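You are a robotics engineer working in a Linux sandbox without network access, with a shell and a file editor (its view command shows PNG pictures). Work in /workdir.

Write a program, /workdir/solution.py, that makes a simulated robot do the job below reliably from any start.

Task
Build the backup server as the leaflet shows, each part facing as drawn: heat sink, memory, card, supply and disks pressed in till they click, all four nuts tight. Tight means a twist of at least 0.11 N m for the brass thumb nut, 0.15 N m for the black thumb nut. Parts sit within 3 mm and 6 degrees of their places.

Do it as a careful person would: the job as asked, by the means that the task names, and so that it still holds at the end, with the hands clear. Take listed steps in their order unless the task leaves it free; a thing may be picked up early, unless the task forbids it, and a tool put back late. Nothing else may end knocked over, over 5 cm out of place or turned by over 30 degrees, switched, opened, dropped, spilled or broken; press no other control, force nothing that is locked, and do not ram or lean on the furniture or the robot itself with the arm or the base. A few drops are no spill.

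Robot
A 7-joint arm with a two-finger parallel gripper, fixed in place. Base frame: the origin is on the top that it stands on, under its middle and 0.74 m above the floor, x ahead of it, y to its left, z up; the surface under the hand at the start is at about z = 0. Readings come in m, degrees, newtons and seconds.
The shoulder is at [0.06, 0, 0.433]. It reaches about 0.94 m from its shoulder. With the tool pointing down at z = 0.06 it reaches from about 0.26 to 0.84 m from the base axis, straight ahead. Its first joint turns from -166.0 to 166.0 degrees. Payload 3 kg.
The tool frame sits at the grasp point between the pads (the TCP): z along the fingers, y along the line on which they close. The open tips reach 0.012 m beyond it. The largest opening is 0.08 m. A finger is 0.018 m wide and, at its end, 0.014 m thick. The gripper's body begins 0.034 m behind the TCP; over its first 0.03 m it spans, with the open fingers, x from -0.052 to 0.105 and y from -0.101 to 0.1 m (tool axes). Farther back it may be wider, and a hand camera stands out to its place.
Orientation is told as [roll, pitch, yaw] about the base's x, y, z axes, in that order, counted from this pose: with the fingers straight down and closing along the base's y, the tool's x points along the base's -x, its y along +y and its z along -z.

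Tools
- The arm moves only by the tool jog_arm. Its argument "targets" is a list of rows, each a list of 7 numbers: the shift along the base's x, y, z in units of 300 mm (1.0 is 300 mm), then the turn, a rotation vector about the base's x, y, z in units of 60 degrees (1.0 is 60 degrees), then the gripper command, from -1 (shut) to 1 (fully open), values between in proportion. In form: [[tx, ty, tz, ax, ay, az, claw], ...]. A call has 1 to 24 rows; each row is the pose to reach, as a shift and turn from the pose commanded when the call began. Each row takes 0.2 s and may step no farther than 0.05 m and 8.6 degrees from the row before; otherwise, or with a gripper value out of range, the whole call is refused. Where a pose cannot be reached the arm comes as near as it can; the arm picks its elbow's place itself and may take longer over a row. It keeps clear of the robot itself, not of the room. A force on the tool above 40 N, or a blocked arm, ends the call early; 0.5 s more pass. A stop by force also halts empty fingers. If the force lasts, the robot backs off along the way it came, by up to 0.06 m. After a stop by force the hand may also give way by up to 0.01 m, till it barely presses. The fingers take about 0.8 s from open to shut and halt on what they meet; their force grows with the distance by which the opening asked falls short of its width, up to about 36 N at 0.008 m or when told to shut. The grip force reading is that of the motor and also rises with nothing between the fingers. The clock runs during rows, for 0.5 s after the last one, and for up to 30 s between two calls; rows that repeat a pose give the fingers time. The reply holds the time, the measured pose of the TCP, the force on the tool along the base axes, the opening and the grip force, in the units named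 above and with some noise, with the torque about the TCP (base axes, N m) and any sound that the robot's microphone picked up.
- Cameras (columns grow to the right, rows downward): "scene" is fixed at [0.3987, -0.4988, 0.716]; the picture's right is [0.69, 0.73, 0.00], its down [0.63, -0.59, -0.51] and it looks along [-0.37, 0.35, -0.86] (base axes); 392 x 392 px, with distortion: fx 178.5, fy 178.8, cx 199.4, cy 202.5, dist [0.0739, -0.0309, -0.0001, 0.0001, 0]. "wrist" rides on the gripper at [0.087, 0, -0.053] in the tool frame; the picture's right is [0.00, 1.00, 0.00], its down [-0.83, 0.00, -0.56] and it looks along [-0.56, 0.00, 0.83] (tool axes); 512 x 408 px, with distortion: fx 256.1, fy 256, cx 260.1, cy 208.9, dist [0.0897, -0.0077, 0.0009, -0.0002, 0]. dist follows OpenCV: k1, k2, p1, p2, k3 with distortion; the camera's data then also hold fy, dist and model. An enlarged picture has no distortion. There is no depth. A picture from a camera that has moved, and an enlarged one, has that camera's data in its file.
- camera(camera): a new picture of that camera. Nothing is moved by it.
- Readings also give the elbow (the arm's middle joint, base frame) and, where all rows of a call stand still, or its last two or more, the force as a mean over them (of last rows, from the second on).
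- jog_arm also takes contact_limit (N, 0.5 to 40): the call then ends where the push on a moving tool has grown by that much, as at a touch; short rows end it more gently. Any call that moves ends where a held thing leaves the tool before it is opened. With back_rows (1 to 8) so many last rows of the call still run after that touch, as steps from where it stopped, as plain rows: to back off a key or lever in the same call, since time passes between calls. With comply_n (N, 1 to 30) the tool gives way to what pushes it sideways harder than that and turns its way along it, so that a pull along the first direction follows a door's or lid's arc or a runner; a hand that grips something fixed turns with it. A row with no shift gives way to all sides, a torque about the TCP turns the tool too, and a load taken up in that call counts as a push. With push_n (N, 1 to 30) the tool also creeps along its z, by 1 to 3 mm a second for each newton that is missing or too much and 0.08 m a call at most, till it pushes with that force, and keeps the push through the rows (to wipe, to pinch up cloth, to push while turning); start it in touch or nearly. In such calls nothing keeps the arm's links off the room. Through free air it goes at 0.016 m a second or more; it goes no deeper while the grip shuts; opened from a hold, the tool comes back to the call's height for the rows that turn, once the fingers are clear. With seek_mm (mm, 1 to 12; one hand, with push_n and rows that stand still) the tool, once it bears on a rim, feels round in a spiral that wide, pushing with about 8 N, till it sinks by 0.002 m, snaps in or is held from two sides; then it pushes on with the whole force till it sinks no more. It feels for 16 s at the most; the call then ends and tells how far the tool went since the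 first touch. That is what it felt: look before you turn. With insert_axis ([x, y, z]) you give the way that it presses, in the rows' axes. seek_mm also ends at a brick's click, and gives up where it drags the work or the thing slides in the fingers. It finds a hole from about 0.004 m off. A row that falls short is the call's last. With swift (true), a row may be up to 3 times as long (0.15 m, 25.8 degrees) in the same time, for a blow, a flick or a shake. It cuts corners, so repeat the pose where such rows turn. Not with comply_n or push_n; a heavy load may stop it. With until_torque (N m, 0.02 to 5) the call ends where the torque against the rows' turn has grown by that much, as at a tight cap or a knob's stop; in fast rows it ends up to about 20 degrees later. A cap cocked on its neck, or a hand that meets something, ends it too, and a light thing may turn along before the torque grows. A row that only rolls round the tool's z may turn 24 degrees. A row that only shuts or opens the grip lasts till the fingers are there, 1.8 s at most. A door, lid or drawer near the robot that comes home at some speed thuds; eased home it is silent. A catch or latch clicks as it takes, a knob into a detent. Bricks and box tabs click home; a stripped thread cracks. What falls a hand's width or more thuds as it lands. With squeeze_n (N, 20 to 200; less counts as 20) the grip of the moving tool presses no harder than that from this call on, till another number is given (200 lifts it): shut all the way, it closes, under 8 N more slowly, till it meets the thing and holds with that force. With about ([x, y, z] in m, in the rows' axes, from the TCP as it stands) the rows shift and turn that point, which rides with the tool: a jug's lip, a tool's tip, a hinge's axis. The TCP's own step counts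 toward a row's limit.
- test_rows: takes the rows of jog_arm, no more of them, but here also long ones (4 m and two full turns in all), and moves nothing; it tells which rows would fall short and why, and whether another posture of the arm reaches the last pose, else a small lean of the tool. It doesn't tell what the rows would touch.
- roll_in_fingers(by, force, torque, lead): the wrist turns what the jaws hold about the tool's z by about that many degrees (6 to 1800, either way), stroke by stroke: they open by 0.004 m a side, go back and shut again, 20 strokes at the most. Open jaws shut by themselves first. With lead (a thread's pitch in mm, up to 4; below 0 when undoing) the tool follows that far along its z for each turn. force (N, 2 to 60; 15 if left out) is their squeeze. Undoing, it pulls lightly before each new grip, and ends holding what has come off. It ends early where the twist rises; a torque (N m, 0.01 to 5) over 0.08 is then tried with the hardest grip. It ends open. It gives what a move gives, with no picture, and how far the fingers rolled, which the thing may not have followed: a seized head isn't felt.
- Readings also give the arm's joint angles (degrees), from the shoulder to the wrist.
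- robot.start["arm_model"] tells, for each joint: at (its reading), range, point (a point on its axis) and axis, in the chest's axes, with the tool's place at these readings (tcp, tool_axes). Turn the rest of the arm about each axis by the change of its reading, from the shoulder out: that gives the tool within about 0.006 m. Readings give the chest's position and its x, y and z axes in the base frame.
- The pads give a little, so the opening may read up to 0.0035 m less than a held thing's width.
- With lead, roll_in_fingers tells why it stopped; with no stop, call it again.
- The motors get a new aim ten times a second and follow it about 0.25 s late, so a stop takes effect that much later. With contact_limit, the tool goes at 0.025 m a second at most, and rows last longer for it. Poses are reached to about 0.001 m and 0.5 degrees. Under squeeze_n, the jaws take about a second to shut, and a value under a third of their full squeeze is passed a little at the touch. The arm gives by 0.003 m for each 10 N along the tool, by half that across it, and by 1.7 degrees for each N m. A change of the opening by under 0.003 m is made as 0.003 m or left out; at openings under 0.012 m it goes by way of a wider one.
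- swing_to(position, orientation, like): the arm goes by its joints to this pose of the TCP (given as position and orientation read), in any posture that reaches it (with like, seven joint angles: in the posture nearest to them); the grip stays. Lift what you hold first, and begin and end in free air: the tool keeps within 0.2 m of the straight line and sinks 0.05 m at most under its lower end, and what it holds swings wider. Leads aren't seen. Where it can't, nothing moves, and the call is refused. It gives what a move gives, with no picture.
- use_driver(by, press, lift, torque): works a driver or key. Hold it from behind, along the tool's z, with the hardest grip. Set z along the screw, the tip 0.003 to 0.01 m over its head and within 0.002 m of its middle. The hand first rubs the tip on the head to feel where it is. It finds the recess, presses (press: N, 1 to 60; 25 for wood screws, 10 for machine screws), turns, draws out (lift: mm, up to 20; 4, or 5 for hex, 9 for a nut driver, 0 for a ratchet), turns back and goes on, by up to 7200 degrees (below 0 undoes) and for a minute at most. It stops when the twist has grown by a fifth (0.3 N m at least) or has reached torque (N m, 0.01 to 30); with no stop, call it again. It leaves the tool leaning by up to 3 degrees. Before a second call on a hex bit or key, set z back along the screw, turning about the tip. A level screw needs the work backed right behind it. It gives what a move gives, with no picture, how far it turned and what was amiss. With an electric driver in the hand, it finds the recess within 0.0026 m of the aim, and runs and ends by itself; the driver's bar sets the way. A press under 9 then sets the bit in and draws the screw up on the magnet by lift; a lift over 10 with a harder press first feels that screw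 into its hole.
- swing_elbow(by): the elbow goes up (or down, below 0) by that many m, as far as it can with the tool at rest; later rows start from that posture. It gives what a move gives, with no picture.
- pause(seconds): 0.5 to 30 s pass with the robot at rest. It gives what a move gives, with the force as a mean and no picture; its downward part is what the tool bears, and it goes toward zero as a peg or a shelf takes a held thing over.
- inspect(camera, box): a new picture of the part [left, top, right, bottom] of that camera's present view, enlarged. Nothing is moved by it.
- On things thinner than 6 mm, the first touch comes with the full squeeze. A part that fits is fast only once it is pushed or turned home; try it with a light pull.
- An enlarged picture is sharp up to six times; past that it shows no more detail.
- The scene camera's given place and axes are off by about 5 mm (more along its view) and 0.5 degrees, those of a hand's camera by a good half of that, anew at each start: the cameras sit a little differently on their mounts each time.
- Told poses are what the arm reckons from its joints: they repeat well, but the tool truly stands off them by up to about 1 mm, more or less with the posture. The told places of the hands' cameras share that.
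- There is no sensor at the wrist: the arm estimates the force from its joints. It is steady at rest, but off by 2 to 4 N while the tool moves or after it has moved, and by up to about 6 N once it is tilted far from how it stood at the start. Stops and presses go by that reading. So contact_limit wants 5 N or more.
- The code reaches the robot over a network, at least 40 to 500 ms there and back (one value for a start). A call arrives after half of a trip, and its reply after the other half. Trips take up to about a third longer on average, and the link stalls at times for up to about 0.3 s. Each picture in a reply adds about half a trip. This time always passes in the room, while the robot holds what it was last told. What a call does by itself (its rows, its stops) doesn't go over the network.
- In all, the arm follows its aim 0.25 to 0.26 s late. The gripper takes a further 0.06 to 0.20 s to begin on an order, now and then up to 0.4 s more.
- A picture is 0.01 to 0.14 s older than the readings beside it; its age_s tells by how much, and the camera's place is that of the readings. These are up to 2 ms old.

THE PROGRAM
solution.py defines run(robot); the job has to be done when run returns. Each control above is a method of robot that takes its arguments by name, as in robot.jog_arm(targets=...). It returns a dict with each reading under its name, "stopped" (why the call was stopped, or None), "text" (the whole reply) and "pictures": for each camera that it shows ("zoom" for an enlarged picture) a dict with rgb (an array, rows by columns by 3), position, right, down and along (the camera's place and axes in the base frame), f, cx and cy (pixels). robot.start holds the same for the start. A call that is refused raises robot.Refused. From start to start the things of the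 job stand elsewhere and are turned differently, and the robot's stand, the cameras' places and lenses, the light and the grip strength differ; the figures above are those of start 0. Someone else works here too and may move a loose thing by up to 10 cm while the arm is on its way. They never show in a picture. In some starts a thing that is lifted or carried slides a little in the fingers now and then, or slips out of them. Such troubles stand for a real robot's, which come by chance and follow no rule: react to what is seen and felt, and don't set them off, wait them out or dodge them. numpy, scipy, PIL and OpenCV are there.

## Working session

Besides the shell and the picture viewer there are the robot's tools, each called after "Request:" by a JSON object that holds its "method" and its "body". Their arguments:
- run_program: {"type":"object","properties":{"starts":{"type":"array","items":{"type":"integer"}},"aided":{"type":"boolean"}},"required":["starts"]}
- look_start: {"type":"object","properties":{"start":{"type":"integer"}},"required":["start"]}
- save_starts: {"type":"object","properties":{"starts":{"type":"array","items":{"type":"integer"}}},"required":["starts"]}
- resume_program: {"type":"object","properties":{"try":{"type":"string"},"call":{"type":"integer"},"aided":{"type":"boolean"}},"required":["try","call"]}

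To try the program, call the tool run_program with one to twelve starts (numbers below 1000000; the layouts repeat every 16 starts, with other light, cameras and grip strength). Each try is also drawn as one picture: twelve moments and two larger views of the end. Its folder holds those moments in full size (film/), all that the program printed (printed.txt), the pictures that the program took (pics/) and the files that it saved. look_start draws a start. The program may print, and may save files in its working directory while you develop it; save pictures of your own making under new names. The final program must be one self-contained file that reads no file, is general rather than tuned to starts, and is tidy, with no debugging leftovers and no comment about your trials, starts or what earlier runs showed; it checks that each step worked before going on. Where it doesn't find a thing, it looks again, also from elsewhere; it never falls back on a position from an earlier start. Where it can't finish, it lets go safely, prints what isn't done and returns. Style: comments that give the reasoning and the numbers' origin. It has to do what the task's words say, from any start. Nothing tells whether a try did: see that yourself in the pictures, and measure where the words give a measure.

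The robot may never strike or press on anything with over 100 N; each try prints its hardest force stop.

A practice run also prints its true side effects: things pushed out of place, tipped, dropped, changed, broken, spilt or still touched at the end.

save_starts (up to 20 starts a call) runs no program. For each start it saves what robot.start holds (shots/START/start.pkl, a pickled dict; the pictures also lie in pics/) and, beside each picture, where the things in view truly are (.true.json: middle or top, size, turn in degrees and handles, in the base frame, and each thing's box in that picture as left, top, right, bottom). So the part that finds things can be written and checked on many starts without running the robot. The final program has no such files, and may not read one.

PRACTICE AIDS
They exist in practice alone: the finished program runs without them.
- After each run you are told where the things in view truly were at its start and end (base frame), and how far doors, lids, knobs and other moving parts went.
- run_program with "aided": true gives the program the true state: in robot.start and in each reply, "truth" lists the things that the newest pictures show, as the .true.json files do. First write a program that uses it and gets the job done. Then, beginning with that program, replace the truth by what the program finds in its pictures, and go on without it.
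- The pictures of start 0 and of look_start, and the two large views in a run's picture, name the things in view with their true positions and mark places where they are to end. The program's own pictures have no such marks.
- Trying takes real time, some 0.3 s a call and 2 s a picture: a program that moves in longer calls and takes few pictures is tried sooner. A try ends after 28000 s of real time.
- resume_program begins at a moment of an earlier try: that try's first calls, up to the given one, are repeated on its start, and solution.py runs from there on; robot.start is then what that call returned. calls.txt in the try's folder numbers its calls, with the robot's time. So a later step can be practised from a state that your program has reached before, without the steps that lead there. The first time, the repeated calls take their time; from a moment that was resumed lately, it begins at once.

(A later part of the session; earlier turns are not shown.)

Request:
{"method": "run_program", "body": {"starts": [33,34,36,37,38,39,40,41,42,43,45,46], "aided": true}}

```text
start 33: the program ran to its end; ended at 2391 s after 1265 calls; force stops 1, the hardest at 40 N; side effects: none; picture: runs/040_start33/film.png
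truly, at the start (base frame, m): server chassis middle [0.32, -0.035, 0.065], turned -87.0 degrees; mainboard middle [0.365, 0.335, 0.02], turned -90.0 degrees; processor middle [0.21, 0.365, 0.019], turned -90.0 degrees; cooling fan middle [0.275, -0.255, 0.033], turned -90.0 degrees; cooling fan middle [0.275, -0.31, 0.033], turned -90.0 degrees; clamp bar middle [0.325, -0.468, 0.013], turned -90.0 degrees; brass thumb nut middle [0.205, 0.23, 0.019], turned -90.0 degrees; heat sink middle [0.21, 0.295, 0.024], turned -90.0 degrees; memory module middle [0.41, 0.195, 0.023], turned -90.0 degrees; memory module middle [0.36, 0.195, 0.023], turned -90.0 degrees; network card middle [0.295, 0.195, 0.031], turned -90.0 degrees; power supply middle [0.187, -0.298, 0.028], turned -90.0 degrees; hard disk middle [0.391, -0.275, 0.068], turned -90.0 degrees; hard disk middle [0.345, -0.275, 0.068], turned -90.0 degrees; hard disk middle [0.437, -0.275, 0.068], turned -90.0 degrees; hard disk middle [0.437, -0.38, 0.068], turned -90.0 degrees
truly, at the end (base frame, m): server chassis middle [0.32, -0.036, 0.065], turned -87.0 degrees; mainboard middle [0.282, 0.045, 0.026], turned -87.0 degrees; cooling fan middle [0.372, -0.045, 0.033], turned -87.0 degrees; cooling fan middle [0.272, -0.05, 0.033], turned -87.0 degrees; clamp bar middle [0.326, -0.112, 0.114], turned -87.0 degrees; brass thumb nut middle [0.23, 0.095, 0.029], turned -172.0 degrees; brass thumb nut middle [0.329, -0.006, 0.029], turned -23.0 degrees; heat sink middle [0.254, 0.011, 0.04], turned -87.0 degrees; memory module middle [0.332, 0.064, 0.033], turned -87.0 degrees; memory module middle [0.309, 0.063, 0.033], turned -87.0 degrees; network card middle [0.275, 0.097, 0.041], turned -87.0 degrees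; power supply middle [0.39, 0.053, 0.028], turned -87.0 degrees; hard disk middle [0.391, -0.133, 0.068], turned -87.0 degrees; hard disk middle [0.288, -0.138, 0.068], turned -87.0 degrees; hard disk middle [0.262, -0.139, 0.068], turned -87.0 degrees; hard disk middle [0.314, -0.136, 0.068], turned -87.0 degrees
The server is built.

start 34: the program ran to its end; ended at 2704 s after 1376 calls; force stops 0; side effects: none; picture: runs/040_start34/film.png
truly, at the start (base frame, m): server chassis middle [0.319, 0.002, 0.065], turned -93.0 degrees; mainboard middle [0.365, 0.385, 0.02], turned -90.0 degrees; processor middle [0.21, 0.415, 0.019], turned -90.0 degrees; cooling fan middle [0.275, -0.205, 0.033], turned -90.0 degrees; cooling fan middle [0.275, -0.26, 0.033], turned -90.0 degrees; clamp bar middle [0.396, -0.408, 0.013], turned -101.0 degrees; brass thumb nut middle [0.104, 0.244, 0.009], turned -39.0 degrees; brass thumb nut middle [0.205, 0.23, 0.019], turned -90.0 degrees; heat sink middle [0.21, 0.345, 0.024], turned -90.0 degrees; memory module middle [0.41, 0.245, 0.023], turned -90.0 degrees; memory module middle [0.36, 0.245, 0.023], turned -90.0 degrees; network card middle [0.295, 0.245, 0.031], turned -90.0 degrees; power supply middle [0.187, -0.248, 0.028], turned -90.0 degrees; hard disk middle [0.391, -0.225, 0.068], turned -90.0 degrees; hard disk middle [0.345, -0.225, 0.068], turned -90.0 degrees; hard disk middle [0.437, -0.225, 0.068], turned -90.0 degrees
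truly, at the end (base frame, m): server chassis middle [0.32, 0.001, 0.065], turned -93.0 degrees; mainboard middle [0.292, 0.084, 0.027], turned -93.0 degrees; cooling fan middle [0.371, -0.014, 0.033], turned -93.0 degrees; cooling fan middle [0.272, -0.009, 0.033], turned -93.0 degrees; clamp bar middle [0.318, -0.076, 0.114], turned -93.0 degrees; brass thumb nut middle [0.332, 0.029, 0.029], turned 65.0 degrees; brass thumb nut middle [0.244, 0.14, 0.029], turned -155.0 degrees; heat sink middle [0.26, 0.054, 0.04], turned -93.0 degrees; memory module middle [0.343, 0.098, 0.033], turned -93.0 degrees; memory module middle [0.321, 0.099, 0.033], turned -93.0 degrees; network card middle [0.29, 0.136, 0.041], turned -93.0 degrees; power supply middle [0.399, 0.082, 0.028], turned -93.0 degrees; hard disk middle [0.33, -0.1, 0.068], turned -93.0 degrees; hard disk middle [0.278, -0.097, 0.068], turned -93.0 degrees; hard disk middle [0.382, -0.103, 0.068], turned -93.0 degrees; hard disk middle [0.304, -0.099, 0.068], turned -93.0 degrees
brass thumb nut: the brass thumb nut had to be moved to get a grip on it
The server is built.

start 36: the program ran to its end; ended at 3330 s after 2116 calls; force stops 0; side effects: none; picture: runs/040_start36/film.png
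truly, at the start (base frame, m): server chassis middle [0.276, 0.01, 0.065], turned -90.0 degrees; mainboard middle [0.315, 0.385, 0.02], turned -90.0 degrees; cooling fan middle [0.225, -0.205, 0.033], turned -90.0 degrees; cooling fan middle [0.245, -0.345, 0.033], turned -64.0 degrees; clamp bar middle [0.275, -0.418, 0.013], turned -90.0 degrees; heat sink middle [0.052, 0.283, 0.016], turned 89.0 degrees; memory module middle [0.36, 0.245, 0.023], turned -90.0 degrees; power supply middle [0.137, -0.248, 0.028], turned -90.0 degrees; hard disk middle [0.341, -0.225, 0.068], turned -90.0 degrees; hard disk middle [0.295, -0.225, 0.068], turned -90.0 degrees; hard disk middle [0.387, -0.225, 0.068], turned -90.0 degrees; hard disk middle [0.387, -0.33, 0.068], turned -90.0 degrees; hard disk middle [0.341, -0.33, 0.068], turned -90.0 degrees; hard disk middle [0.295, -0.33, 0.068], turned -90.0 degrees; black thumb nut middle [0.189, -0.324, 0.017], turned 148.0 degrees; black thumb nut middle [0.077, -0.345, 0.009], turned 19.0 degrees
truly, at the end (base frame, m): server chassis middle [0.276, 0.012, 0.065], turned -91.0 degrees; mainboard middle [0.244, 0.095, 0.027], turned -91.0 degrees; cooling fan middle [0.225, -0.205, 0.033], turned -90.0 degrees; cooling fan middle [0.245, -0.345, 0.033], turned -64.0 degrees; clamp bar middle [0.275, -0.418, 0.013], turned -90.0 degrees; heat sink middle [0.214, 0.063, 0.04], turned 89.0 degrees; memory module middle [0.137, -0.248, 0.05], turned 162.0 degrees; memory module middle [0.272, 0.11, 0.033], turned -91.0 degrees; network card middle [0.245, 0.245, 0.031], turned -90.0 degrees; power supply middle [0.135, -0.247, 0.028], turned -92.0 degrees; hard disk middle [0.341, -0.225, 0.068], turned -90.0 degrees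; hard disk middle [0.295, -0.225, 0.068], turned -90.0 degrees; hard disk middle [0.387, -0.225, 0.068], turned -90.0 degrees; hard disk middle [0.387, -0.33, 0.068], turned -90.0 degrees; hard disk middle [0.341, -0.33, 0.068], turned -90.0 degrees; hard disk middle [0.295, -0.33, 0.068], turned -90.0 degrees
processor: the processor has slid in the fingers
memory module: the part slipped out of the fingers
memory module: the memory module had to be moved to get a grip on it
memory module: the memory module has turned in the fingers
memory module: the memory module has turned in the fingers
memory module: the fingers did not close on the memory module
memory module: the memory module has turned in the fingers
memory module: the memory module has turned in the fingers
memory module: the part slipped out of the fingers
memory module: the memory module is not seen in the fingers
memory module: the memory module has turned in the fingers
memory module: the memory module has turned in the fingers
memory module: the memory module has turned in the fingers
memory module: the memory module has turned in the fingers
memory module: the part slipped out of the fingers
memory module: the part slipped out of the fingers
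memory module: the memory module has turned in the fingers
memory module: the memory module has turned in the fingers
Stopped: gave up on the memory module
Not done: memory module, card, power supply, fan, fan, blue disk, orange disk, blue disk, blue disk, orange disk, blue disk, clamp bar, black thumb nut, black thumb nut

start 37: the program ran to its end; ended at 2424 s after 1448 calls; force stops 0; side effects: none; picture: runs/040_start37/film.png
truly, at the start (base frame, m): server chassis middle [0.32, -0.042, 0.065], turned -94.0 degrees; mainboard middle [0.365, 0.335, 0.02], turned -90.0 degrees; processor middle [0.21, 0.365, 0.019], turned -90.0 degrees; cooling fan middle [0.275, -0.255, 0.033], turned -90.0 degrees; cooling fan middle [0.275, -0.31, 0.033], turned -90.0 degrees; clamp bar middle [0.388, -0.468, 0.013], turned -93.0 degrees; heat sink middle [0.21, 0.295, 0.024], turned -90.0 degrees; memory module middle [0.41, 0.195, 0.023], turned -90.0 degrees; memory module middle [0.36, 0.195, 0.023], turned -90.0 degrees; network card middle [0.295, 0.195, 0.031], turned -90.0 degrees; power supply middle [0.187, -0.298, 0.028], turned -90.0 degrees; hard disk middle [0.391, -0.275, 0.068], turned -90.0 degrees; hard disk middle [0.345, -0.275, 0.068], turned -90.0 degrees; hard disk middle [0.437, -0.275, 0.068], turned -90.0 degrees; hard disk middle [0.437, -0.38, 0.068], turned -90.0 degrees; hard disk middle [0.391, -0.38, 0.068], turned -90.0 degrees
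truly, at the end (base frame, m): server chassis middle [0.32, -0.044, 0.065], turned -94.0 degrees; mainboard middle [0.291, 0.041, 0.026], turned -94.0 degrees; cooling fan middle [0.371, -0.059, 0.033], turned -94.0 degrees; cooling fan middle [0.271, -0.052, 0.033], turned -94.0 degrees; clamp bar middle [0.317, -0.119, 0.114], turned -93.0 degrees; brass thumb nut middle [0.245, 0.097, 0.029], turned 90.0 degrees; brass thumb nut middle [0.332, -0.015, 0.029], turned 133.0 degrees; heat sink middle [0.259, 0.011, 0.04], turned -93.0 degrees; memory module middle [0.343, 0.054, 0.033], turned -93.0 degrees; memory module middle [0.32, 0.056, 0.033], turned -94.0 degrees; network card middle [0.29, 0.094, 0.041], turned -94.0 degrees; power supply middle [0.4, 0.036, 0.028], turned -94.0 degrees; hard disk middle [0.328, -0.144, 0.068], turned -94.0 degrees; hard disk middle [0.276, -0.141, 0.068], turned -94.0 degrees; hard disk middle [0.38, -0.148, 0.068], turned -94.0 degrees; hard disk middle [0.25, -0.139, 0.068], turned -94.0 degrees
power supply: the part slipped out of the fingers
blue disk: the part slipped out of the fingers
blue disk: the part slipped out of the fingers
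The server is built.

start 38: the program ran to its end; ended at 2468 s after 1409 calls; force stops 1, the hardest at 45 N; side effects: none; picture: runs/040_start38/film.png
truly, at the start (base frame, m): server chassis middle [0.314, 0.056, 0.065], turned -93.0 degrees; mainboard middle [0.366, 0.439, 0.02], turned -90.0 degrees; processor middle [0.21, 0.468, 0.019], turned -90.0 degrees; cooling fan middle [0.275, -0.155, 0.033], turned -90.0 degrees; cooling fan middle [0.275, -0.21, 0.033], turned -90.0 degrees; clamp bar middle [0.368, -0.366, 0.013], turned 79.0 degrees; brass thumb nut middle [0.112, 0.279, 0.009], turned -104.0 degrees; brass thumb nut middle [0.207, 0.283, 0.019], turned -90.0 degrees; heat sink middle [0.211, 0.398, 0.024], turned -90.0 degrees; memory module middle [0.412, 0.299, 0.023], turned -90.0 degrees; memory module middle [0.362, 0.299, 0.023], turned -90.0 degrees; network card middle [0.297, 0.298, 0.031], turned -90.0 degrees; power supply middle [0.187, -0.198, 0.028], turned -90.0 degrees; hard disk middle [0.391, -0.175, 0.068], turned -90.0 degrees; hard disk middle [0.345, -0.175, 0.068], turned -90.0 degrees; hard disk middle [0.437, -0.175, 0.068], turned -90.0 degrees
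truly, at the end (base frame, m): server chassis middle [0.314, 0.054, 0.065], turned -93.0 degrees; mainboard middle [0.285, 0.137, 0.026], turned -93.0 degrees; cooling fan middle [0.366, 0.04, 0.033], turned -93.0 degrees; cooling fan middle [0.265, 0.045, 0.033], turned 87.0 degrees; clamp bar middle [0.312, -0.023, 0.114], turned 87.0 degrees; brass thumb nut middle [0.326, 0.082, 0.029], turned 146.0 degrees; brass thumb nut middle [0.238, 0.193, 0.029], turned -76.0 degrees; heat sink middle [0.254, 0.106, 0.04], turned -93.0 degrees; memory module middle [0.337, 0.15, 0.033], turned -93.0 degrees; memory module middle [0.314, 0.151, 0.033], turned -93.0 degrees; network card middle [0.284, 0.189, 0.041], turned -93.0 degrees; power supply middle [0.393, 0.135, 0.028], turned -93.0 degrees; hard disk middle [0.324, -0.047, 0.068], turned -93.0 degrees; hard disk middle [0.272, -0.044, 0.068], turned -93.0 degrees; hard disk middle [0.376, -0.049, 0.068], turned -93.0 degrees; hard disk middle [0.298, -0.045, 0.068], turned -93.0 degrees
fan: found no clear way to [0.265 0.044 0.089]
The server is built.

start 39: the program ran to its end; ended at 3026 s after 1472 calls; force stops 0; side effects: none; picture: runs/040_start39/film.png
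truly, at the start (base frame, m): server chassis middle [0.276, 0.013, 0.065], turned -91.0 degrees; mainboard middle [0.315, 0.385, 0.02], turned -90.0 degrees; cooling fan middle [0.225, -0.205, 0.033], turned -90.0 degrees; cooling fan middle [0.263, -0.351, 0.033], turned 13.0 degrees; clamp bar middle [0.275, -0.418, 0.013], turned -90.0 degrees; brass thumb nut middle [0.089, 0.408, 0.012], turned -67.0 degrees; memory module middle [0.36, 0.245, 0.023], turned -90.0 degrees; memory module middle [0.31, 0.245, 0.023], turned -90.0 degrees; network card middle [0.245, 0.245, 0.031], turned -90.0 degrees; power supply middle [0.06, -0.343, 0.026], turned -12.0 degrees; hard disk middle [0.341, -0.225, 0.068], turned -90.0 degrees; hard disk middle [0.295, -0.225, 0.068], turned -90.0 degrees; hard disk middle [0.387, -0.225, 0.068], turned -90.0 degrees; hard disk middle [0.387, -0.33, 0.068], turned -90.0 degrees; hard disk middle [0.341, -0.33, 0.068], turned -90.0 degrees; hard disk middle [0.295, -0.33, 0.068], turned -90.0 degrees
truly, at the end (base frame, m): server chassis middle [0.276, 0.015, 0.065], turned -91.0 degrees; mainboard middle [0.243, 0.097, 0.026], turned -91.0 degrees; cooling fan middle [0.228, 0.003, 0.033], turned 89.0 degrees; cooling fan middle [0.328, 0.002, 0.033], turned -91.0 degrees; clamp bar middle [0.276, -0.062, 0.114], turned -91.0 degrees; brass thumb nut middle [0.287, 0.043, 0.029], turned 0.0 degrees; brass thumb nut middle [0.194, 0.15, 0.029], turned -136.0 degrees; heat sink middle [0.213, 0.065, 0.04], turned -91.0 degrees; memory module middle [0.272, 0.113, 0.033], turned -91.0 degrees; memory module middle [0.295, 0.112, 0.033], turned -91.0 degrees; network card middle [0.24, 0.149, 0.041], turned -91.0 degrees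; power supply middle [0.351, 0.099, 0.028], turned -90.0 degrees; hard disk middle [0.341, -0.086, 0.068], turned -91.0 degrees; hard disk middle [0.237, -0.085, 0.068], turned -91.0 degrees; hard disk middle [0.289, -0.086, 0.068], turned -91.0 degrees; hard disk middle [0.211, -0.085, 0.068], turned -90.0 degrees
The server is built.

start 40: the program ran to its end; ended at 2844 s after 1536 calls; force stops 4, the hardest at 67 N; side effects: none; picture: runs/040_start40/film.png
truly, at the start (base frame, m): server chassis middle [0.349, -0.105, 0.065], turned -135.0 degrees; mainboard middle [0.636, 0.12, 0.02], turned -135.0 degrees; processor middle [0.548, 0.251, 0.019], turned -135.0 degrees; cooling fan middle [0.156, -0.233, 0.033], turned -135.0 degrees; cooling fan middle [0.072, -0.33, 0.033], turned -170.0 degrees; clamp bar middle [0.04, -0.419, 0.013], turned -135.0 degrees; brass thumb nut middle [0.359, 0.237, 0.009], turned 113.0 degrees; brass thumb nut middle [0.336, 0.205, 0.009], turned 5.0 degrees; heat sink middle [0.498, 0.202, 0.024], turned -135.0 degrees; memory module middle [0.569, -0.01, 0.023], turned -135.0 degrees; memory module middle [0.534, 0.025, 0.023], turned -135.0 degrees; network card middle [0.488, 0.071, 0.031], turned -135.0 degrees; power supply middle [0.063, -0.202, 0.028], turned -135.0 degrees; hard disk middle [0.224, -0.329, 0.068], turned -135.0 degrees; hard disk middle [0.191, -0.297, 0.068], turned -135.0 degrees; hard disk middle [0.256, -0.362, 0.068], turned -135.0 degrees
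truly, at the end (base frame, m): server chassis middle [0.35, -0.103, 0.065], turned -135.0 degrees; mainboard middle [0.384, -0.021, 0.027], turned -135.0 degrees; cooling fan middle [0.156, -0.233, 0.033], turned -135.0 degrees; cooling fan middle [0.072, -0.33, 0.033], turned -170.0 degrees; clamp bar middle [0.04, -0.419, 0.013], turned -135.0 degrees; brass thumb nut middle [0.378, -0.09, 0.029], turned 82.0 degrees; brass thumb nut middle [0.385, 0.052, 0.029], turned -25.0 degrees; heat sink middle [0.34, -0.023, 0.04], turned -135.0 degrees; memory module middle [0.416, -0.03, 0.033], turned -135.0 degrees; memory module middle [0.673, 0.242, 0.002], turned -121.0 degrees; network card middle [0.488, 0.071, 0.031], turned -135.0 degrees; power supply middle [0.063, -0.202, 0.028], turned -135.0 degrees; hard disk middle [0.224, -0.329, 0.068], turned -135.0 degrees; hard disk middle [0.191, -0.297, 0.068], turned -135.0 degrees; hard disk middle [0.256, -0.362, 0.068], turned -135.0 degrees; hard disk middle [0.182, -0.436, 0.068], turned -135.0 degrees
memory module: the part slipped out of the fingers
memory module: the memory module has turned in the fingers
memory module: the memory module had to be moved to get a grip on it
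memory module: the part slipped out of the fingers
memory module: the fingers did not close on the memory module
memory module: the fingers did not close on the memory module
memory module: the memory module has turned in the fingers
memory module: the memory module had to be moved to get a grip on it
memory module: the memory module had to be moved to get a grip on it
memory module: the memory module has turned in the fingers
memory module: the memory module had to be moved to get a grip on it
memory module: the memory module had to be moved to get a grip on it
memory module: the memory module had to be moved to get a grip on it
memory module: the memory module had to be moved to get a grip on it
memory module: the memory module does not come free
memory module: the memory module is not seen in the fingers
Stopped: gave up on the memory module
Not done: memory module, card, power supply, fan, fan, blue disk, orange disk, blue disk, blue disk, orange disk, blue disk, clamp bar, black thumb nut, black thumb nut

start 41: the program ran to its end; ended at 2860 s after 1793 calls; force stops 0; side effects: none; picture: runs/040_start41/film.png
truly, at the start (base frame, m): server chassis middle [0.263, -0.053, 0.065], turned -89.0 degrees; mainboard middle [0.315, 0.335, 0.02], turned -90.0 degrees; processor middle [0.16, 0.365, 0.019], turned -90.0 degrees; cooling fan middle [0.236, -0.391, 0.033], turned -137.0 degrees; cooling fan middle [0.225, -0.31, 0.033], turned -90.0 degrees; clamp bar middle [0.275, -0.468, 0.013], turned -90.0 degrees; brass thumb nut middle [0.155, 0.23, 0.019], turned -90.0 degrees; brass thumb nut middle [0.052, 0.321, 0.009], turned -16.0 degrees; heat sink middle [0.16, 0.295, 0.024], turned -90.0 degrees; memory module middle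 [0.36, 0.195, 0.023], turned -90.0 degrees; memory module middle [0.31, 0.195, 0.023], turned -90.0 degrees; network card middle [0.245, 0.195, 0.031], turned -90.0 degrees; hard disk middle [0.341, -0.275, 0.068], turned -90.0 degrees; hard disk middle [0.295, -0.275, 0.068], turned -90.0 degrees; hard disk middle [0.387, -0.275, 0.068], turned -90.0 degrees; hard disk middle [0.387, -0.38, 0.068], turned -90.0 degrees
truly, at the end (base frame, m): server chassis middle [0.263, -0.048, 0.065], turned -88.0 degrees; mainboard middle [0.228, 0.033, 0.027], turned -88.0 degrees; cooling fan middle [0.215, -0.061, 0.033], turned -88.0 degrees; cooling fan middle [0.315, -0.058, 0.033], turned -88.0 degrees; clamp bar middle [0.267, -0.125, 0.114], turned -88.0 degrees; brass thumb nut middle [0.176, 0.084, 0.029], turned -147.0 degrees; brass thumb nut middle [0.273, -0.019, 0.029], turned 23.0 degrees; heat sink middle [0.199, 0.0, 0.04], turned -89.0 degrees; memory module middle [0.255, 0.05, 0.033], turned -88.0 degrees; memory module middle [0.278, 0.05, 0.033], turned -88.0 degrees; network card middle [0.222, 0.085, 0.041], turned -88.0 degrees; power supply middle [0.336, 0.039, 0.028], turned -88.0 degrees; hard disk middle [0.281, -0.148, 0.068], turned -88.0 degrees; hard disk middle [0.229, -0.149, 0.068], turned -88.0 degrees; hard disk middle [0.332, -0.147, 0.068], turned -88.0 degrees; hard disk middle [0.255, -0.149, 0.068], turned -88.0 degrees
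processor: the processor has slid in the fingers
processor: the processor has slid in the fingers
The server is built.

start 42: the program ran to its end; ended at 2704 s after 1541 calls; force stops 0; side effects: none; picture: runs/040_start42/film.png
truly, at the start (base frame, m): server chassis middle [0.32, 0.015, 0.065], turned -85.0 degrees; mainboard middle [0.365, 0.385, 0.02], turned -90.0 degrees; processor middle [0.21, 0.415, 0.019], turned -90.0 degrees; cooling fan middle [0.3, -0.352, 0.033], turned 105.0 degrees; cooling fan middle [0.275, -0.299, 0.033], turned -70.0 degrees; clamp bar middle [0.325, -0.418, 0.013], turned -90.0 degrees; brass thumb nut middle [0.088, 0.299, 0.009], turned 80.0 degrees; brass thumb nut middle [0.205, 0.23, 0.019], turned -90.0 degrees; heat sink middle [0.21, 0.345, 0.024], turned -90.0 degrees; memory module middle [0.41, 0.245, 0.023], turned -90.0 degrees; memory module middle [0.36, 0.245, 0.023], turned -90.0 degrees; network card middle [0.295, 0.245, 0.031], turned -90.0 degrees; power supply middle [0.187, -0.248, 0.028], turned -90.0 degrees; hard disk middle [0.391, -0.225, 0.068], turned -90.0 degrees; hard disk middle [0.345, -0.225, 0.068], turned -90.0 degrees; hard disk middle [0.437, -0.225, 0.068], turned -90.0 degrees
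truly, at the end (base frame, m): server chassis middle [0.32, 0.012, 0.065], turned -86.0 degrees; mainboard middle [0.281, 0.091, 0.027], turned -86.0 degrees; cooling fan middle [0.372, 0.004, 0.033], turned 95.0 degrees; cooling fan middle [0.273, -0.004, 0.033], turned -85.0 degrees; clamp bar middle [0.327, -0.065, 0.114], turned -85.0 degrees; brass thumb nut middle [0.329, 0.041, 0.029], turned 147.0 degrees; brass thumb nut middle [0.227, 0.14, 0.029], turned -113.0 degrees; heat sink middle [0.254, 0.057, 0.04], turned -86.0 degrees; memory module middle [0.308, 0.11, 0.033], turned -85.0 degrees; memory module middle [0.331, 0.111, 0.033], turned -85.0 degrees; network card middle [0.273, 0.143, 0.041], turned -85.0 degrees; power supply middle [0.388, 0.102, 0.028], turned -86.0 degrees; hard disk middle [0.394, -0.083, 0.068], turned -85.0 degrees; hard disk middle [0.29, -0.091, 0.068], turned -85.0 degrees; hard disk middle [0.264, -0.093, 0.068], turned -86.0 degrees; hard disk middle [0.316, -0.089, 0.068], turned -85.0 degrees
brass thumb nut: the brass thumb nut is no longer where it was
brass thumb nut: the brass thumb nut has turned in the fingers
The server is built.

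start 43: the program ran to its end; ended at 2684 s after 1325 calls; force stops 1, the hardest at 40 N; side effects: none; picture: runs/040_start43/film.png
truly, at the start (base frame, m): server chassis middle [0.337, -0.055, 0.065], turned -91.0 degrees; mainboard middle [0.363, 0.345, 0.02], turned -89.0 degrees; processor middle [0.208, 0.374, 0.019], turned -89.0 degrees; cooling fan middle [0.302, -0.287, 0.033], turned 60.0 degrees; cooling fan middle [0.286, -0.384, 0.033], turned -108.0 degrees; clamp bar middle [0.355, -0.471, 0.013], turned -96.0 degrees; brass thumb nut middle [0.204, 0.239, 0.019], turned -89.0 degrees; brass thumb nut middle [0.205, 0.189, 0.019], turned -89.0 degrees; heat sink middle [0.209, 0.304, 0.024], turned -89.0 degrees; memory module middle [0.41, 0.206, 0.023], turned -89.0 degrees; memory module middle [0.36, 0.205, 0.023], turned -89.0 degrees; network card middle [0.295, 0.205, 0.031], turned -89.0 degrees; power supply middle [0.187, -0.298, 0.028], turned -90.0 degrees; hard disk middle [0.391, -0.275, 0.068], turned -90.0 degrees; hard disk middle [0.345, -0.275, 0.068], turned -90.0 degrees; hard disk middle [0.437, -0.275, 0.068], turned -90.0 degrees
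truly, at the end (base frame, m): server chassis middle [0.335, -0.056, 0.065], turned -91.0 degrees; mainboard middle [0.304, 0.027, 0.026], turned -91.0 degrees; cooling fan middle [0.386, -0.069, 0.033], turned 89.0 degrees; cooling fan middle [0.286, -0.067, 0.033], turned 89.0 degrees; clamp bar middle [0.335, -0.132, 0.114], turned -91.0 degrees; brass thumb nut middle [0.347, -0.027, 0.029], turned -126.0 degrees; brass thumb nut middle [0.255, 0.081, 0.029], turned -116.0 degrees; heat sink middle [0.273, -0.004, 0.04], turned -91.0 degrees; memory module middle [0.355, 0.042, 0.033], turned -91.0 degrees; memory module middle [0.332, 0.043, 0.033], turned -91.0 degrees; network card middle [0.301, 0.079, 0.041], turned -91.0 degrees; power supply middle [0.412, 0.027, 0.028], turned -91.0 degrees; hard disk middle [0.399, -0.158, 0.068], turned -91.0 degrees; hard disk middle [0.295, -0.155, 0.068], turned -91.0 degrees; hard disk middle [0.321, -0.156, 0.068], turned -91.0 degrees; hard disk middle [0.347, -0.156, 0.068], turned -91.0 degrees
black thumb nut: the fingers did not close on the black thumb nut
black thumb nut: the black thumb nut had to be moved to get a grip on it
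The server is built.

start 45: the program ran to its end; ended at 2379 s after 1555 calls; force stops 17, the hardest at 79 N; side effects: none; picture: runs/040_start45/film.png
truly, at the start (base frame, m): server chassis middle [0.271, -0.001, 0.065], turned -87.0 degrees; mainboard middle [0.315, 0.391, 0.02], turned -91.0 degrees; processor middle [0.16, 0.425, 0.019], turned -91.0 degrees; cooling fan middle [0.225, -0.205, 0.033], turned -90.0 degrees; cooling fan middle [0.263, -0.312, 0.033], turned 177.0 degrees; clamp bar middle [0.275, -0.418, 0.013], turned -90.0 degrees; brass thumb nut middle [0.04, 0.312, 0.009], turned -70.0 degrees; brass thumb nut middle [0.151, 0.241, 0.019], turned -91.0 degrees; heat sink middle [0.159, 0.355, 0.024], turned -91.0 degrees; memory module middle [0.356, 0.25, 0.023], turned -91.0 degrees; memory module middle [0.306, 0.252, 0.023], turned -91.0 degrees; network card middle [0.241, 0.253, 0.031], turned -91.0 degrees; hard disk middle [0.341, -0.225, 0.068], turned -90.0 degrees; hard disk middle [0.295, -0.225, 0.068], turned -90.0 degrees; hard disk middle [0.387, -0.225, 0.068], turned -90.0 degrees; hard disk middle [0.387, -0.33, 0.068], turned -90.0 degrees
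truly, at the end (base frame, m): server chassis middle [0.28, -0.005, 0.065], turned -90.0 degrees; mainboard middle [0.245, 0.076, 0.027], turned -90.0 degrees; cooling fan middle [0.225, -0.205, 0.033], turned -90.0 degrees; cooling fan middle [0.263, -0.312, 0.033], turned 177.0 degrees; clamp bar middle [0.275, -0.418, 0.013], turned -90.0 degrees; brass thumb nut middle [0.29, 0.024, 0.029], turned 77.0 degrees; brass thumb nut middle [0.196, 0.13, 0.029], turned -151.0 degrees; heat sink middle [0.216, 0.044, 0.04], turned -90.0 degrees; memory module middle [0.273, 0.092, 0.033], turned -89.0 degrees; memory module middle [0.296, 0.092, 0.033], turned -90.0 degrees; power supply middle [0.137, -0.248, 0.028], turned -90.0 degrees; hard disk middle [0.341, -0.225, 0.068], turned -90.0 degrees; hard disk middle [0.295, -0.225, 0.068], turned -90.0 degrees; hard disk middle [0.387, -0.225, 0.068], turned -90.0 degrees; hard disk middle [0.387, -0.33, 0.068], turned -90.0 degrees; hard disk middle [0.341, -0.33, 0.068], turned -90.0 degrees
brass thumb nut: the brass thumb nut has turned in the fingers
card: the part slipped out of the fingers
card: no grip suits the card
card: no grip suits the card
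Stopped: the card is not to be found
Not done: card, power supply, fan, fan, blue disk, orange disk, blue disk, blue disk, orange disk, blue disk, clamp bar, black thumb nut, black thumb nut

start 46: the program ran to its end; ended at 2859 s after 1509 calls; force stops 0; side effects: none; picture: runs/040_start46/film.png
truly, at the start (base frame, m): server chassis middle [0.273, 0.022, 0.065], turned -89.0 degrees; mainboard middle [0.315, 0.385, 0.02], turned -90.0 degrees; processor middle [0.16, 0.415, 0.019], turned -90.0 degrees; cooling fan middle [0.225, -0.205, 0.033], turned -90.0 degrees; cooling fan middle [0.246, -0.295, 0.033], turned 127.0 degrees; clamp bar middle [0.262, -0.427, 0.013], turned -103.0 degrees; brass thumb nut middle [0.052, 0.276, 0.009], turned 104.0 degrees; brass thumb nut middle [0.155, 0.23, 0.019], turned -90.0 degrees; heat sink middle [0.018, 0.345, 0.016], turned 143.0 degrees; memory module middle [0.36, 0.245, 0.023], turned -90.0 degrees; memory module middle [0.31, 0.245, 0.023], turned -90.0 degrees; network card middle [0.245, 0.245, 0.031], turned -90.0 degrees; hard disk middle [0.341, -0.225, 0.068], turned -90.0 degrees; hard disk middle [0.295, -0.225, 0.068], turned -90.0 degrees; hard disk middle [0.387, -0.225, 0.068], turned -90.0 degrees; hard disk middle [0.387, -0.33, 0.068], turned -90.0 degrees
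truly, at the end (base frame, m): server chassis middle [0.274, 0.022, 0.065], turned -89.0 degrees; mainboard middle [0.24, 0.103, 0.026], turned -89.0 degrees; cooling fan middle [0.326, 0.01, 0.033], turned -89.0 degrees; cooling fan middle [0.226, 0.009, 0.033], turned -90.0 degrees; clamp bar middle [0.277, -0.055, 0.114], turned -89.0 degrees; brass thumb nut middle [0.285, 0.051, 0.029], turned 27.0 degrees; brass thumb nut middle [0.189, 0.156, 0.029], turned -152.0 degrees; heat sink middle [0.21, 0.071, 0.04], turned 91.0 degrees; memory module middle [0.268, 0.12, 0.033], turned -90.0 degrees; memory module middle [0.291, 0.12, 0.033], turned -89.0 degrees; network card middle [0.235, 0.155, 0.041], turned -89.0 degrees; power supply middle [0.348, 0.108, 0.028], turned -89.0 degrees; hard disk middle [0.342, -0.078, 0.068], turned -90.0 degrees; hard disk middle [0.238, -0.079, 0.068], turned -90.0 degrees; hard disk middle [0.29, -0.078, 0.068], turned -89.0 degrees; hard disk middle [0.264, -0.078, 0.068], turned -90.0 degrees
brass thumb nut: the brass thumb nut has turned in the fingers
The server is built.
```

```bash
cd /workdir; awk '$1=="STEP"{p=($2==6)} p' runs/040_start36/log.txt | grep -vE "^swing|^    |^   edges|^  check|^unfold" | sed -E 's/(examine \[[^]]*\]) ([a-z ]+) \[[^]]*\]/\1/; s/ +/ /g; s/memory module/mem/' | cut -c1-170 | head -120
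```

```text
STEP 6 mem
choose mem -0.82 cost 3.55 width 33.69 lean 4 yaw -145 636
 examine ['v106', 'v107', 'v130'] [337.7 204.52 10.1 ] -95 69.20
 examine ['v130'] [340.52 201.68 9.6 ] -103 74.10
pick mem off plan [-1.42 -2.1 -7.12] [11.84 -6.8 -8.39]
choose mem -0.93 cost 4.54 width 35.88 lean -11 yaw 70 378
 examine ['v106', 'v107', 'v131'] [337.64 204.59 9.76] -95 68.80
 examine ['v131'] [340.18 201.69 8.81] -103 70.10
pick mem off plan [ 1.02 -0.53 -0.13] [1.07 3.97 1.03]
shove mem [326.23 203.74 37.11] [ 2.6 14.77 0. ] True 0 0
 shoved [329.3 217.5 29.9] [-0.4 -4. 5. ] None
TROUBLE 769 the mem had to be moved to get a grip on it
 examine ['v132', 'v133'] [345.53 209.27 12.52] 85 81.60
 closer v132 2 0.52 0.52 [331. 210. 15.] 85 82
 examine ['v132', 'v133'] [345.58 209.23 12.79] -95 81.80
 closer v132 2 0.54 0.54 [331. 210. 15.] -95 82
 examine ['v132', 'v133'] [345.16 209.4 10.58] -95 78.00
 closer v132 2 0.54 0.54 [331. 211. 14.] -95 78
 hunch v134 mem 0.58 [332. 227. 12.] -95 74
 examine ['v142', 'v143'] [344.38 209.5 8.65] -95 74.20
 closer v142 2 0.76 0.76 [330. 211. 13.] -95 74
 examine ['v142', 'v143'] [344.53 209.51 9.27] 85 75.20
 closer v142 2 0.73 0.73 [330. 211. 13.] 85 75
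 examine ['v142', 'v143'] [344.37 209.53 8.58] -95 74.10
 closer v142 2 0.76 0.76 [330. 211. 13.] -95 74
choose mem 0.34 cost 4.07 width 32.34 lean 3 yaw 37 488
 examine ['v142', 'v143', 'v144'] [344.19 209.56 8.31] -95 72.90
pick mem off plan [ 0.08 -0.07 -0.12] [ 0.41 1.1 -0.02]
 gripped 28.20 [-0.32 -0.23 -0.23]
 rough v145 [0.59, 0.62, 0.3, 0.1, 0.11, 0.09, 0.08, 0.06, 0.06, 0.09, 0.07, 0.08, 0.3, 0.32, 0.29, 0.07, 0.08, 0.07, 0.09, 0.1, 0.04, 0.13, 0.15, 0.11] [1.01 0.44 0.5 ] 
TROUBLE 822 the mem has turned in the fingers
 examine ['v146', 'v147'] [340.54 400.27 9.46] 53 90.00
 closer v146 2 0.76 0.76 [329. 409. 9.] 53 90
 examine ['v146', 'v147'] [340.51 400.24 9.48] -127 90.00
 closer v146 2 0.77 0.77 [329. 409. 9.] -127 90
 examine ['v146', 'v147'] [340.52 400.24 9.48] -127 90.00
 closer v146 2 0.76 0.76 [329. 409. 9.] -127 90
choose mem 2.55 cost 2.47 width 69.00 lean -90 yaw 113 434
 examine ['v146', 'v147', 'v148'] [340.64 400.51 8.94] -127 89.40
pick mem off plan [ 0.23 0.22 -0.39] [0.19 0.55 0.02]
 gripped 67.00 [ 0.16 -0.38 -1.29]
 rough v149 [0.72, 0.72, 0.72, 0.14, 0.13, 0.11, 0.12, 0.09, 0.06, 0.11, 0.11, 0.1, 0.72, 0.72, 0.72, 0.09, 0.12, 0.11, 0.06, 0.07, 0.06, 0.1, 0.08, 0.11] [ 0.45 0.45 -0.
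 load v150 0.74 [ 0.02 -1.41 0.61] [0.27 0.13 0.04]
 depth 0.61 0.82
 lowered [0.13 0.06 0.99] [-0.7 -0.2 1. ]
choose mem 3.30 cost 1.80 width 69.00 lean -90 yaw -113 303
 examine ['v151'] [ 142.35 -261.72 49.8 ] -158 90.00
pick mem off plan [-0.31 0.04 -0.72] [ 0.23 0.03 -0. ]
 gripped 67.00 [-0.33 0.05 -3.3 ]
 rough v152 [0.73, 0.73, 0.73, 0.2, 0.19, 0.17, 0.09, 0.08, 0.08, 0.13, 0.14, 0.12, 0.73, 0.73, 0.73, 0.12, 0.11, 0.11, 0.08, 0.07, 0.07, 0.12, 0.13, 0.15] [0.7 0.08 0.05
 load v153 0.48 [-0.88 0.09 0.01] [-0.06 0.1 -0.09]
 depth -0.00 0.81
 lowered [-0.95 0.05 0.3 ] [-0.6 0.3 -0.9]
choose mem 2.42 cost 1.80 width 69.00 lean -90 yaw -52 1218
 examine ['v154'] [ 141.84 -234.44 49.64] -22 90.00
pick mem off plan [ 0.24 -0.37 -0.33] [ 0.25 -0.18 0.04]
 gripped 67.00 [ 0.08 -0.19 -2.74]
 rough v155 [0.45, 0.45, 0.45, 0.07, 0.07, 0.07, 0.05, 0.08, 0.04, 0.07, 0.09, 0.05, 0.45, 0.45, 0.44, 0.08, 0.06, 0.13, 0.05, 0.04, 0.09, 0.08, 0.07, 0.09] [-0.3 0.41 -0
TROUBLE 921 the mem has turned in the fingers
 load v156 0.46 [-0.03 -0.13 0.25] [-0.02 -0.02 0.01]
 depth 0.22 0.81
 lowered [-0.2 0.66 0.06] [-0.6 0.3 2.2]
choose mem 3.30 cost 1.80 width 69.00 lean -90 yaw 113 495
 examine ['v157'] [ 127.49 -228.24 49.54] -22 89.90
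pick mem off plan [-14.8 5.27 -0.03] [-0.28 0.13 -0.02]
choose mem 2.00 cost 2.41 width 69.00 lean -78 yaw 113 587
 examine ['v158'] [ 127.36 -228.36 49.65] -23 90.00
 examine ['v159'] [ 141.98 -235.23 49.41] -22 89.80
choose mem 3.21 cost 1.80 width 69.00 lean -90 yaw 113 564
 examine ['v160'] [ 127.83 -228.26 49.38] -23 89.70
pick mem off plan [-14.12 6.96 -0.02] [ 0.09 0.3 -0.03]
choose mem 1.90 cost 2.47 width 69.00 lean -90 yaw 113 623
 examine ['v161'] [ 127.6 -228.11 49.63] -23 90.00
pick mem off plan [0. 0. 0.] [0. 0. 0.]
 gripped 0.00 [ 0.3 -0.04 2.25]
TROUBLE 982 the fingers did not close on the mem
 examine ['v162', 'v163'] [ 141.15 -233.86 48.56] -23 90.70
 closer v162 2 0.73 0.73 [ 135. -248. 48.] -23 91
 examine ['v162', 'v163'] [ 140.91 -233.75 49.24] 157 91.50
 closer v162 2 0.74 0.74 [ 135. -248. 49.] 157 92
 examine ['v162', 'v163'] [ 141.09 -233.82 48.87] -23 91.10
 closer v162 2 0.72 0.72 [ 135. -248. 49.] -23 91
choose mem 3.14 cost 1.80 width 69.00 lean 90 yaw -68 493
 examine ['v162', 'v163', 'v164'] [ 140.88 -233.74 49.49] 157 91.50
pick mem off plan [-0. -0. 0.25] [ 0.17 0.31 -0.02]
 gripped 67.00 [ 0.07 -0.49 -3.08]
 rough v165 [0.67, 0.67, 0.67, 0.12, 0.1, 0.12, 0.09, 0.09, 0.15, 0.12, 0.06, 0.09, 0.67, 0.67, 0.67, 0.07, 0.1, 0.09, 0.09, 0.09, 0.07, 0.13, 0.11, 0.11] [-0.07 -0.46 -0
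 load v166 0.63 [-0.35 -0.19 0.23] [-0.22 0.02 0.09]
 depth -0.20 0.81
 lowered [0.19 0.09 0.6 ] [-1. 0.5 -0.4]
choose mem 2.47 cost 2.43 width 69.00 lean 52 yaw -128 805
 examine ['v167'] [ 142.33 -261.19 50.03] 22 90.00
pick mem off plan [-0.24 0.57 -0.09] [0.24 0.15 0.02]
 gripped 67.20 [-0.31 -0.5 -2.23]
 rough v168 [0.67, 0.67, 0.67, 0.09, 0.09, 0.09, 0.08, 0.07, 0.06, 0.12, 0.06, 0.16, 0.67, 0.67, 0.68, 0.09, 0.08, 0.07, 0.14, 0.11, 0.21, 0.09, 0.1, 0.08] [-1.01 -1.95 -
 load v169 0.58 [ 0.13 -0.08 -0.43] [-0.27 0.04 -0.08]
 depth 0.28 0.81
 lowered [-0.07 0.01 2.63] [-2.7 -0.9 -2.1]
choose mem 1.86 cost 2.30 width 69.00 lean -60 yaw -53 997
 examine ['v170'] [ 126.55 -259.88 49.8 ] -38 90.00
pick mem off plan [-0.91 -0.07 -2.42] [ 0.03 0.02 -0.24]
 gripped 67.20 [ 0.12 -0.82 -2.69]
 rough v171 [0.71, 0.71, 0.71, 0.16, 0.16, 0.14, 0.08, 0.11, 0.14, 0.07, 0.1, 0.06, 0.71, 0.73, 0.71, 0.14, 0.08, 0.12, 0.06, 0.07, 0.05, 0.11, 0.16, 0.11] [ 0.22 -0.3 0.
TROUBLE 1099 the mem has turned in the fingers
 load v172 0.70 [-0.03 0.15 0.07] [ 0.06 0.02 -0.04]
 depth 0.08 0.81
 lowered [ 0.6 -0.1 0.52] [ 0.4 -0.4 -0.8]
choose mem 3.30 cost 1.80 width 68.00 lean -60 yaw -68 352
 examine ['v173'] [ 131.05 -261.76 49.71] -23 90.00
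pick mem off plan [-0.41 0.11 -0.4 ] [0.01 0.02 0.01]
 gripped 67.30 [ 0.72 -0.31 -0.51]
 load v174 0.71 [ 1.14 -0.2 -0.07] [-0.26 0.18 -0.04]
 depth -0.09 0.81
 lowered [0.44 0.23 0.29] [-2.2 -0.5 0.3]
choose mem 2.43 cost 2.43 width 69.00 lean -52 yaw -128 1087
 examine ['v175'] [ 131.51 -233.75 49.86] -158 90.00
pick mem off plan [-0.13 0.11 0.03] [-0.13 -0.1 0.03]
 gripped 67.20 [-0.11 0.18 -2.86]
 rough v176 [0.62, 0.62, 0.62, 0.14, 0.14, 0.1, 0.04, 0.06, 0.04, 0.06, 0.07, 0.07, 0.62, 0.61, 0.61, 0.08, 0.09, 0.07, 0.07, 0.07, 0.13, 0.12, 0.13, 0.11] [ 0.6 -0.26 0.
TROUBLE 1162 the mem has turned in the fingers
```

```bash
cd /workdir; ls; wc -l src/*.py; ls dev; ls -d tries/* 2>/dev/null | tail -20; ls | grep -E '^0' | tail -20
```

```text
dev
pics
runs
shots
solution.py
src
src_033
src_034
src_036
src_038
src_039
src_040
start0
   149 src/10_geometry.py
   457 src/20_arm.py
   526 src/30_vision.py
   158 src/40_parts.py
   477 src/45_scene.py
   488 src/50_handling.py
   326 src/60_building.py
    23 src/70_main.py
  2604 total
b_bnut.py
b_board.py
b_board2.py
b_ch.py
b_ch2.py
b_ch3.py
b_hold.py
b_parts.py
base.py
bundle.py
carry.py
cases.py
cases_038.txt
colstat.py
debug.py
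explore.py
full.py
geo.py
kin.py
l.sh
lib.py
lint.py
mk.sh
mont.py
ortho.py
p1.py
p2.py
p3.py
p_drop.py
p_mixed.py
p_survey.py
p_tight.py
probe.py
probe2.py
show.py
st.sh
strokes.py
sub.py
survey_world.py
t_cal.py
t_cases.py
t_close.py
t_diag.py
t_fallen.py
t_leaf.py
t_mast.py
t_plan.py
t_rough.py
t_search.py
t_shift.py
t_shove.py
t_show.py
t_smoke.py
t_survey.py
tr.sh
where.py
```

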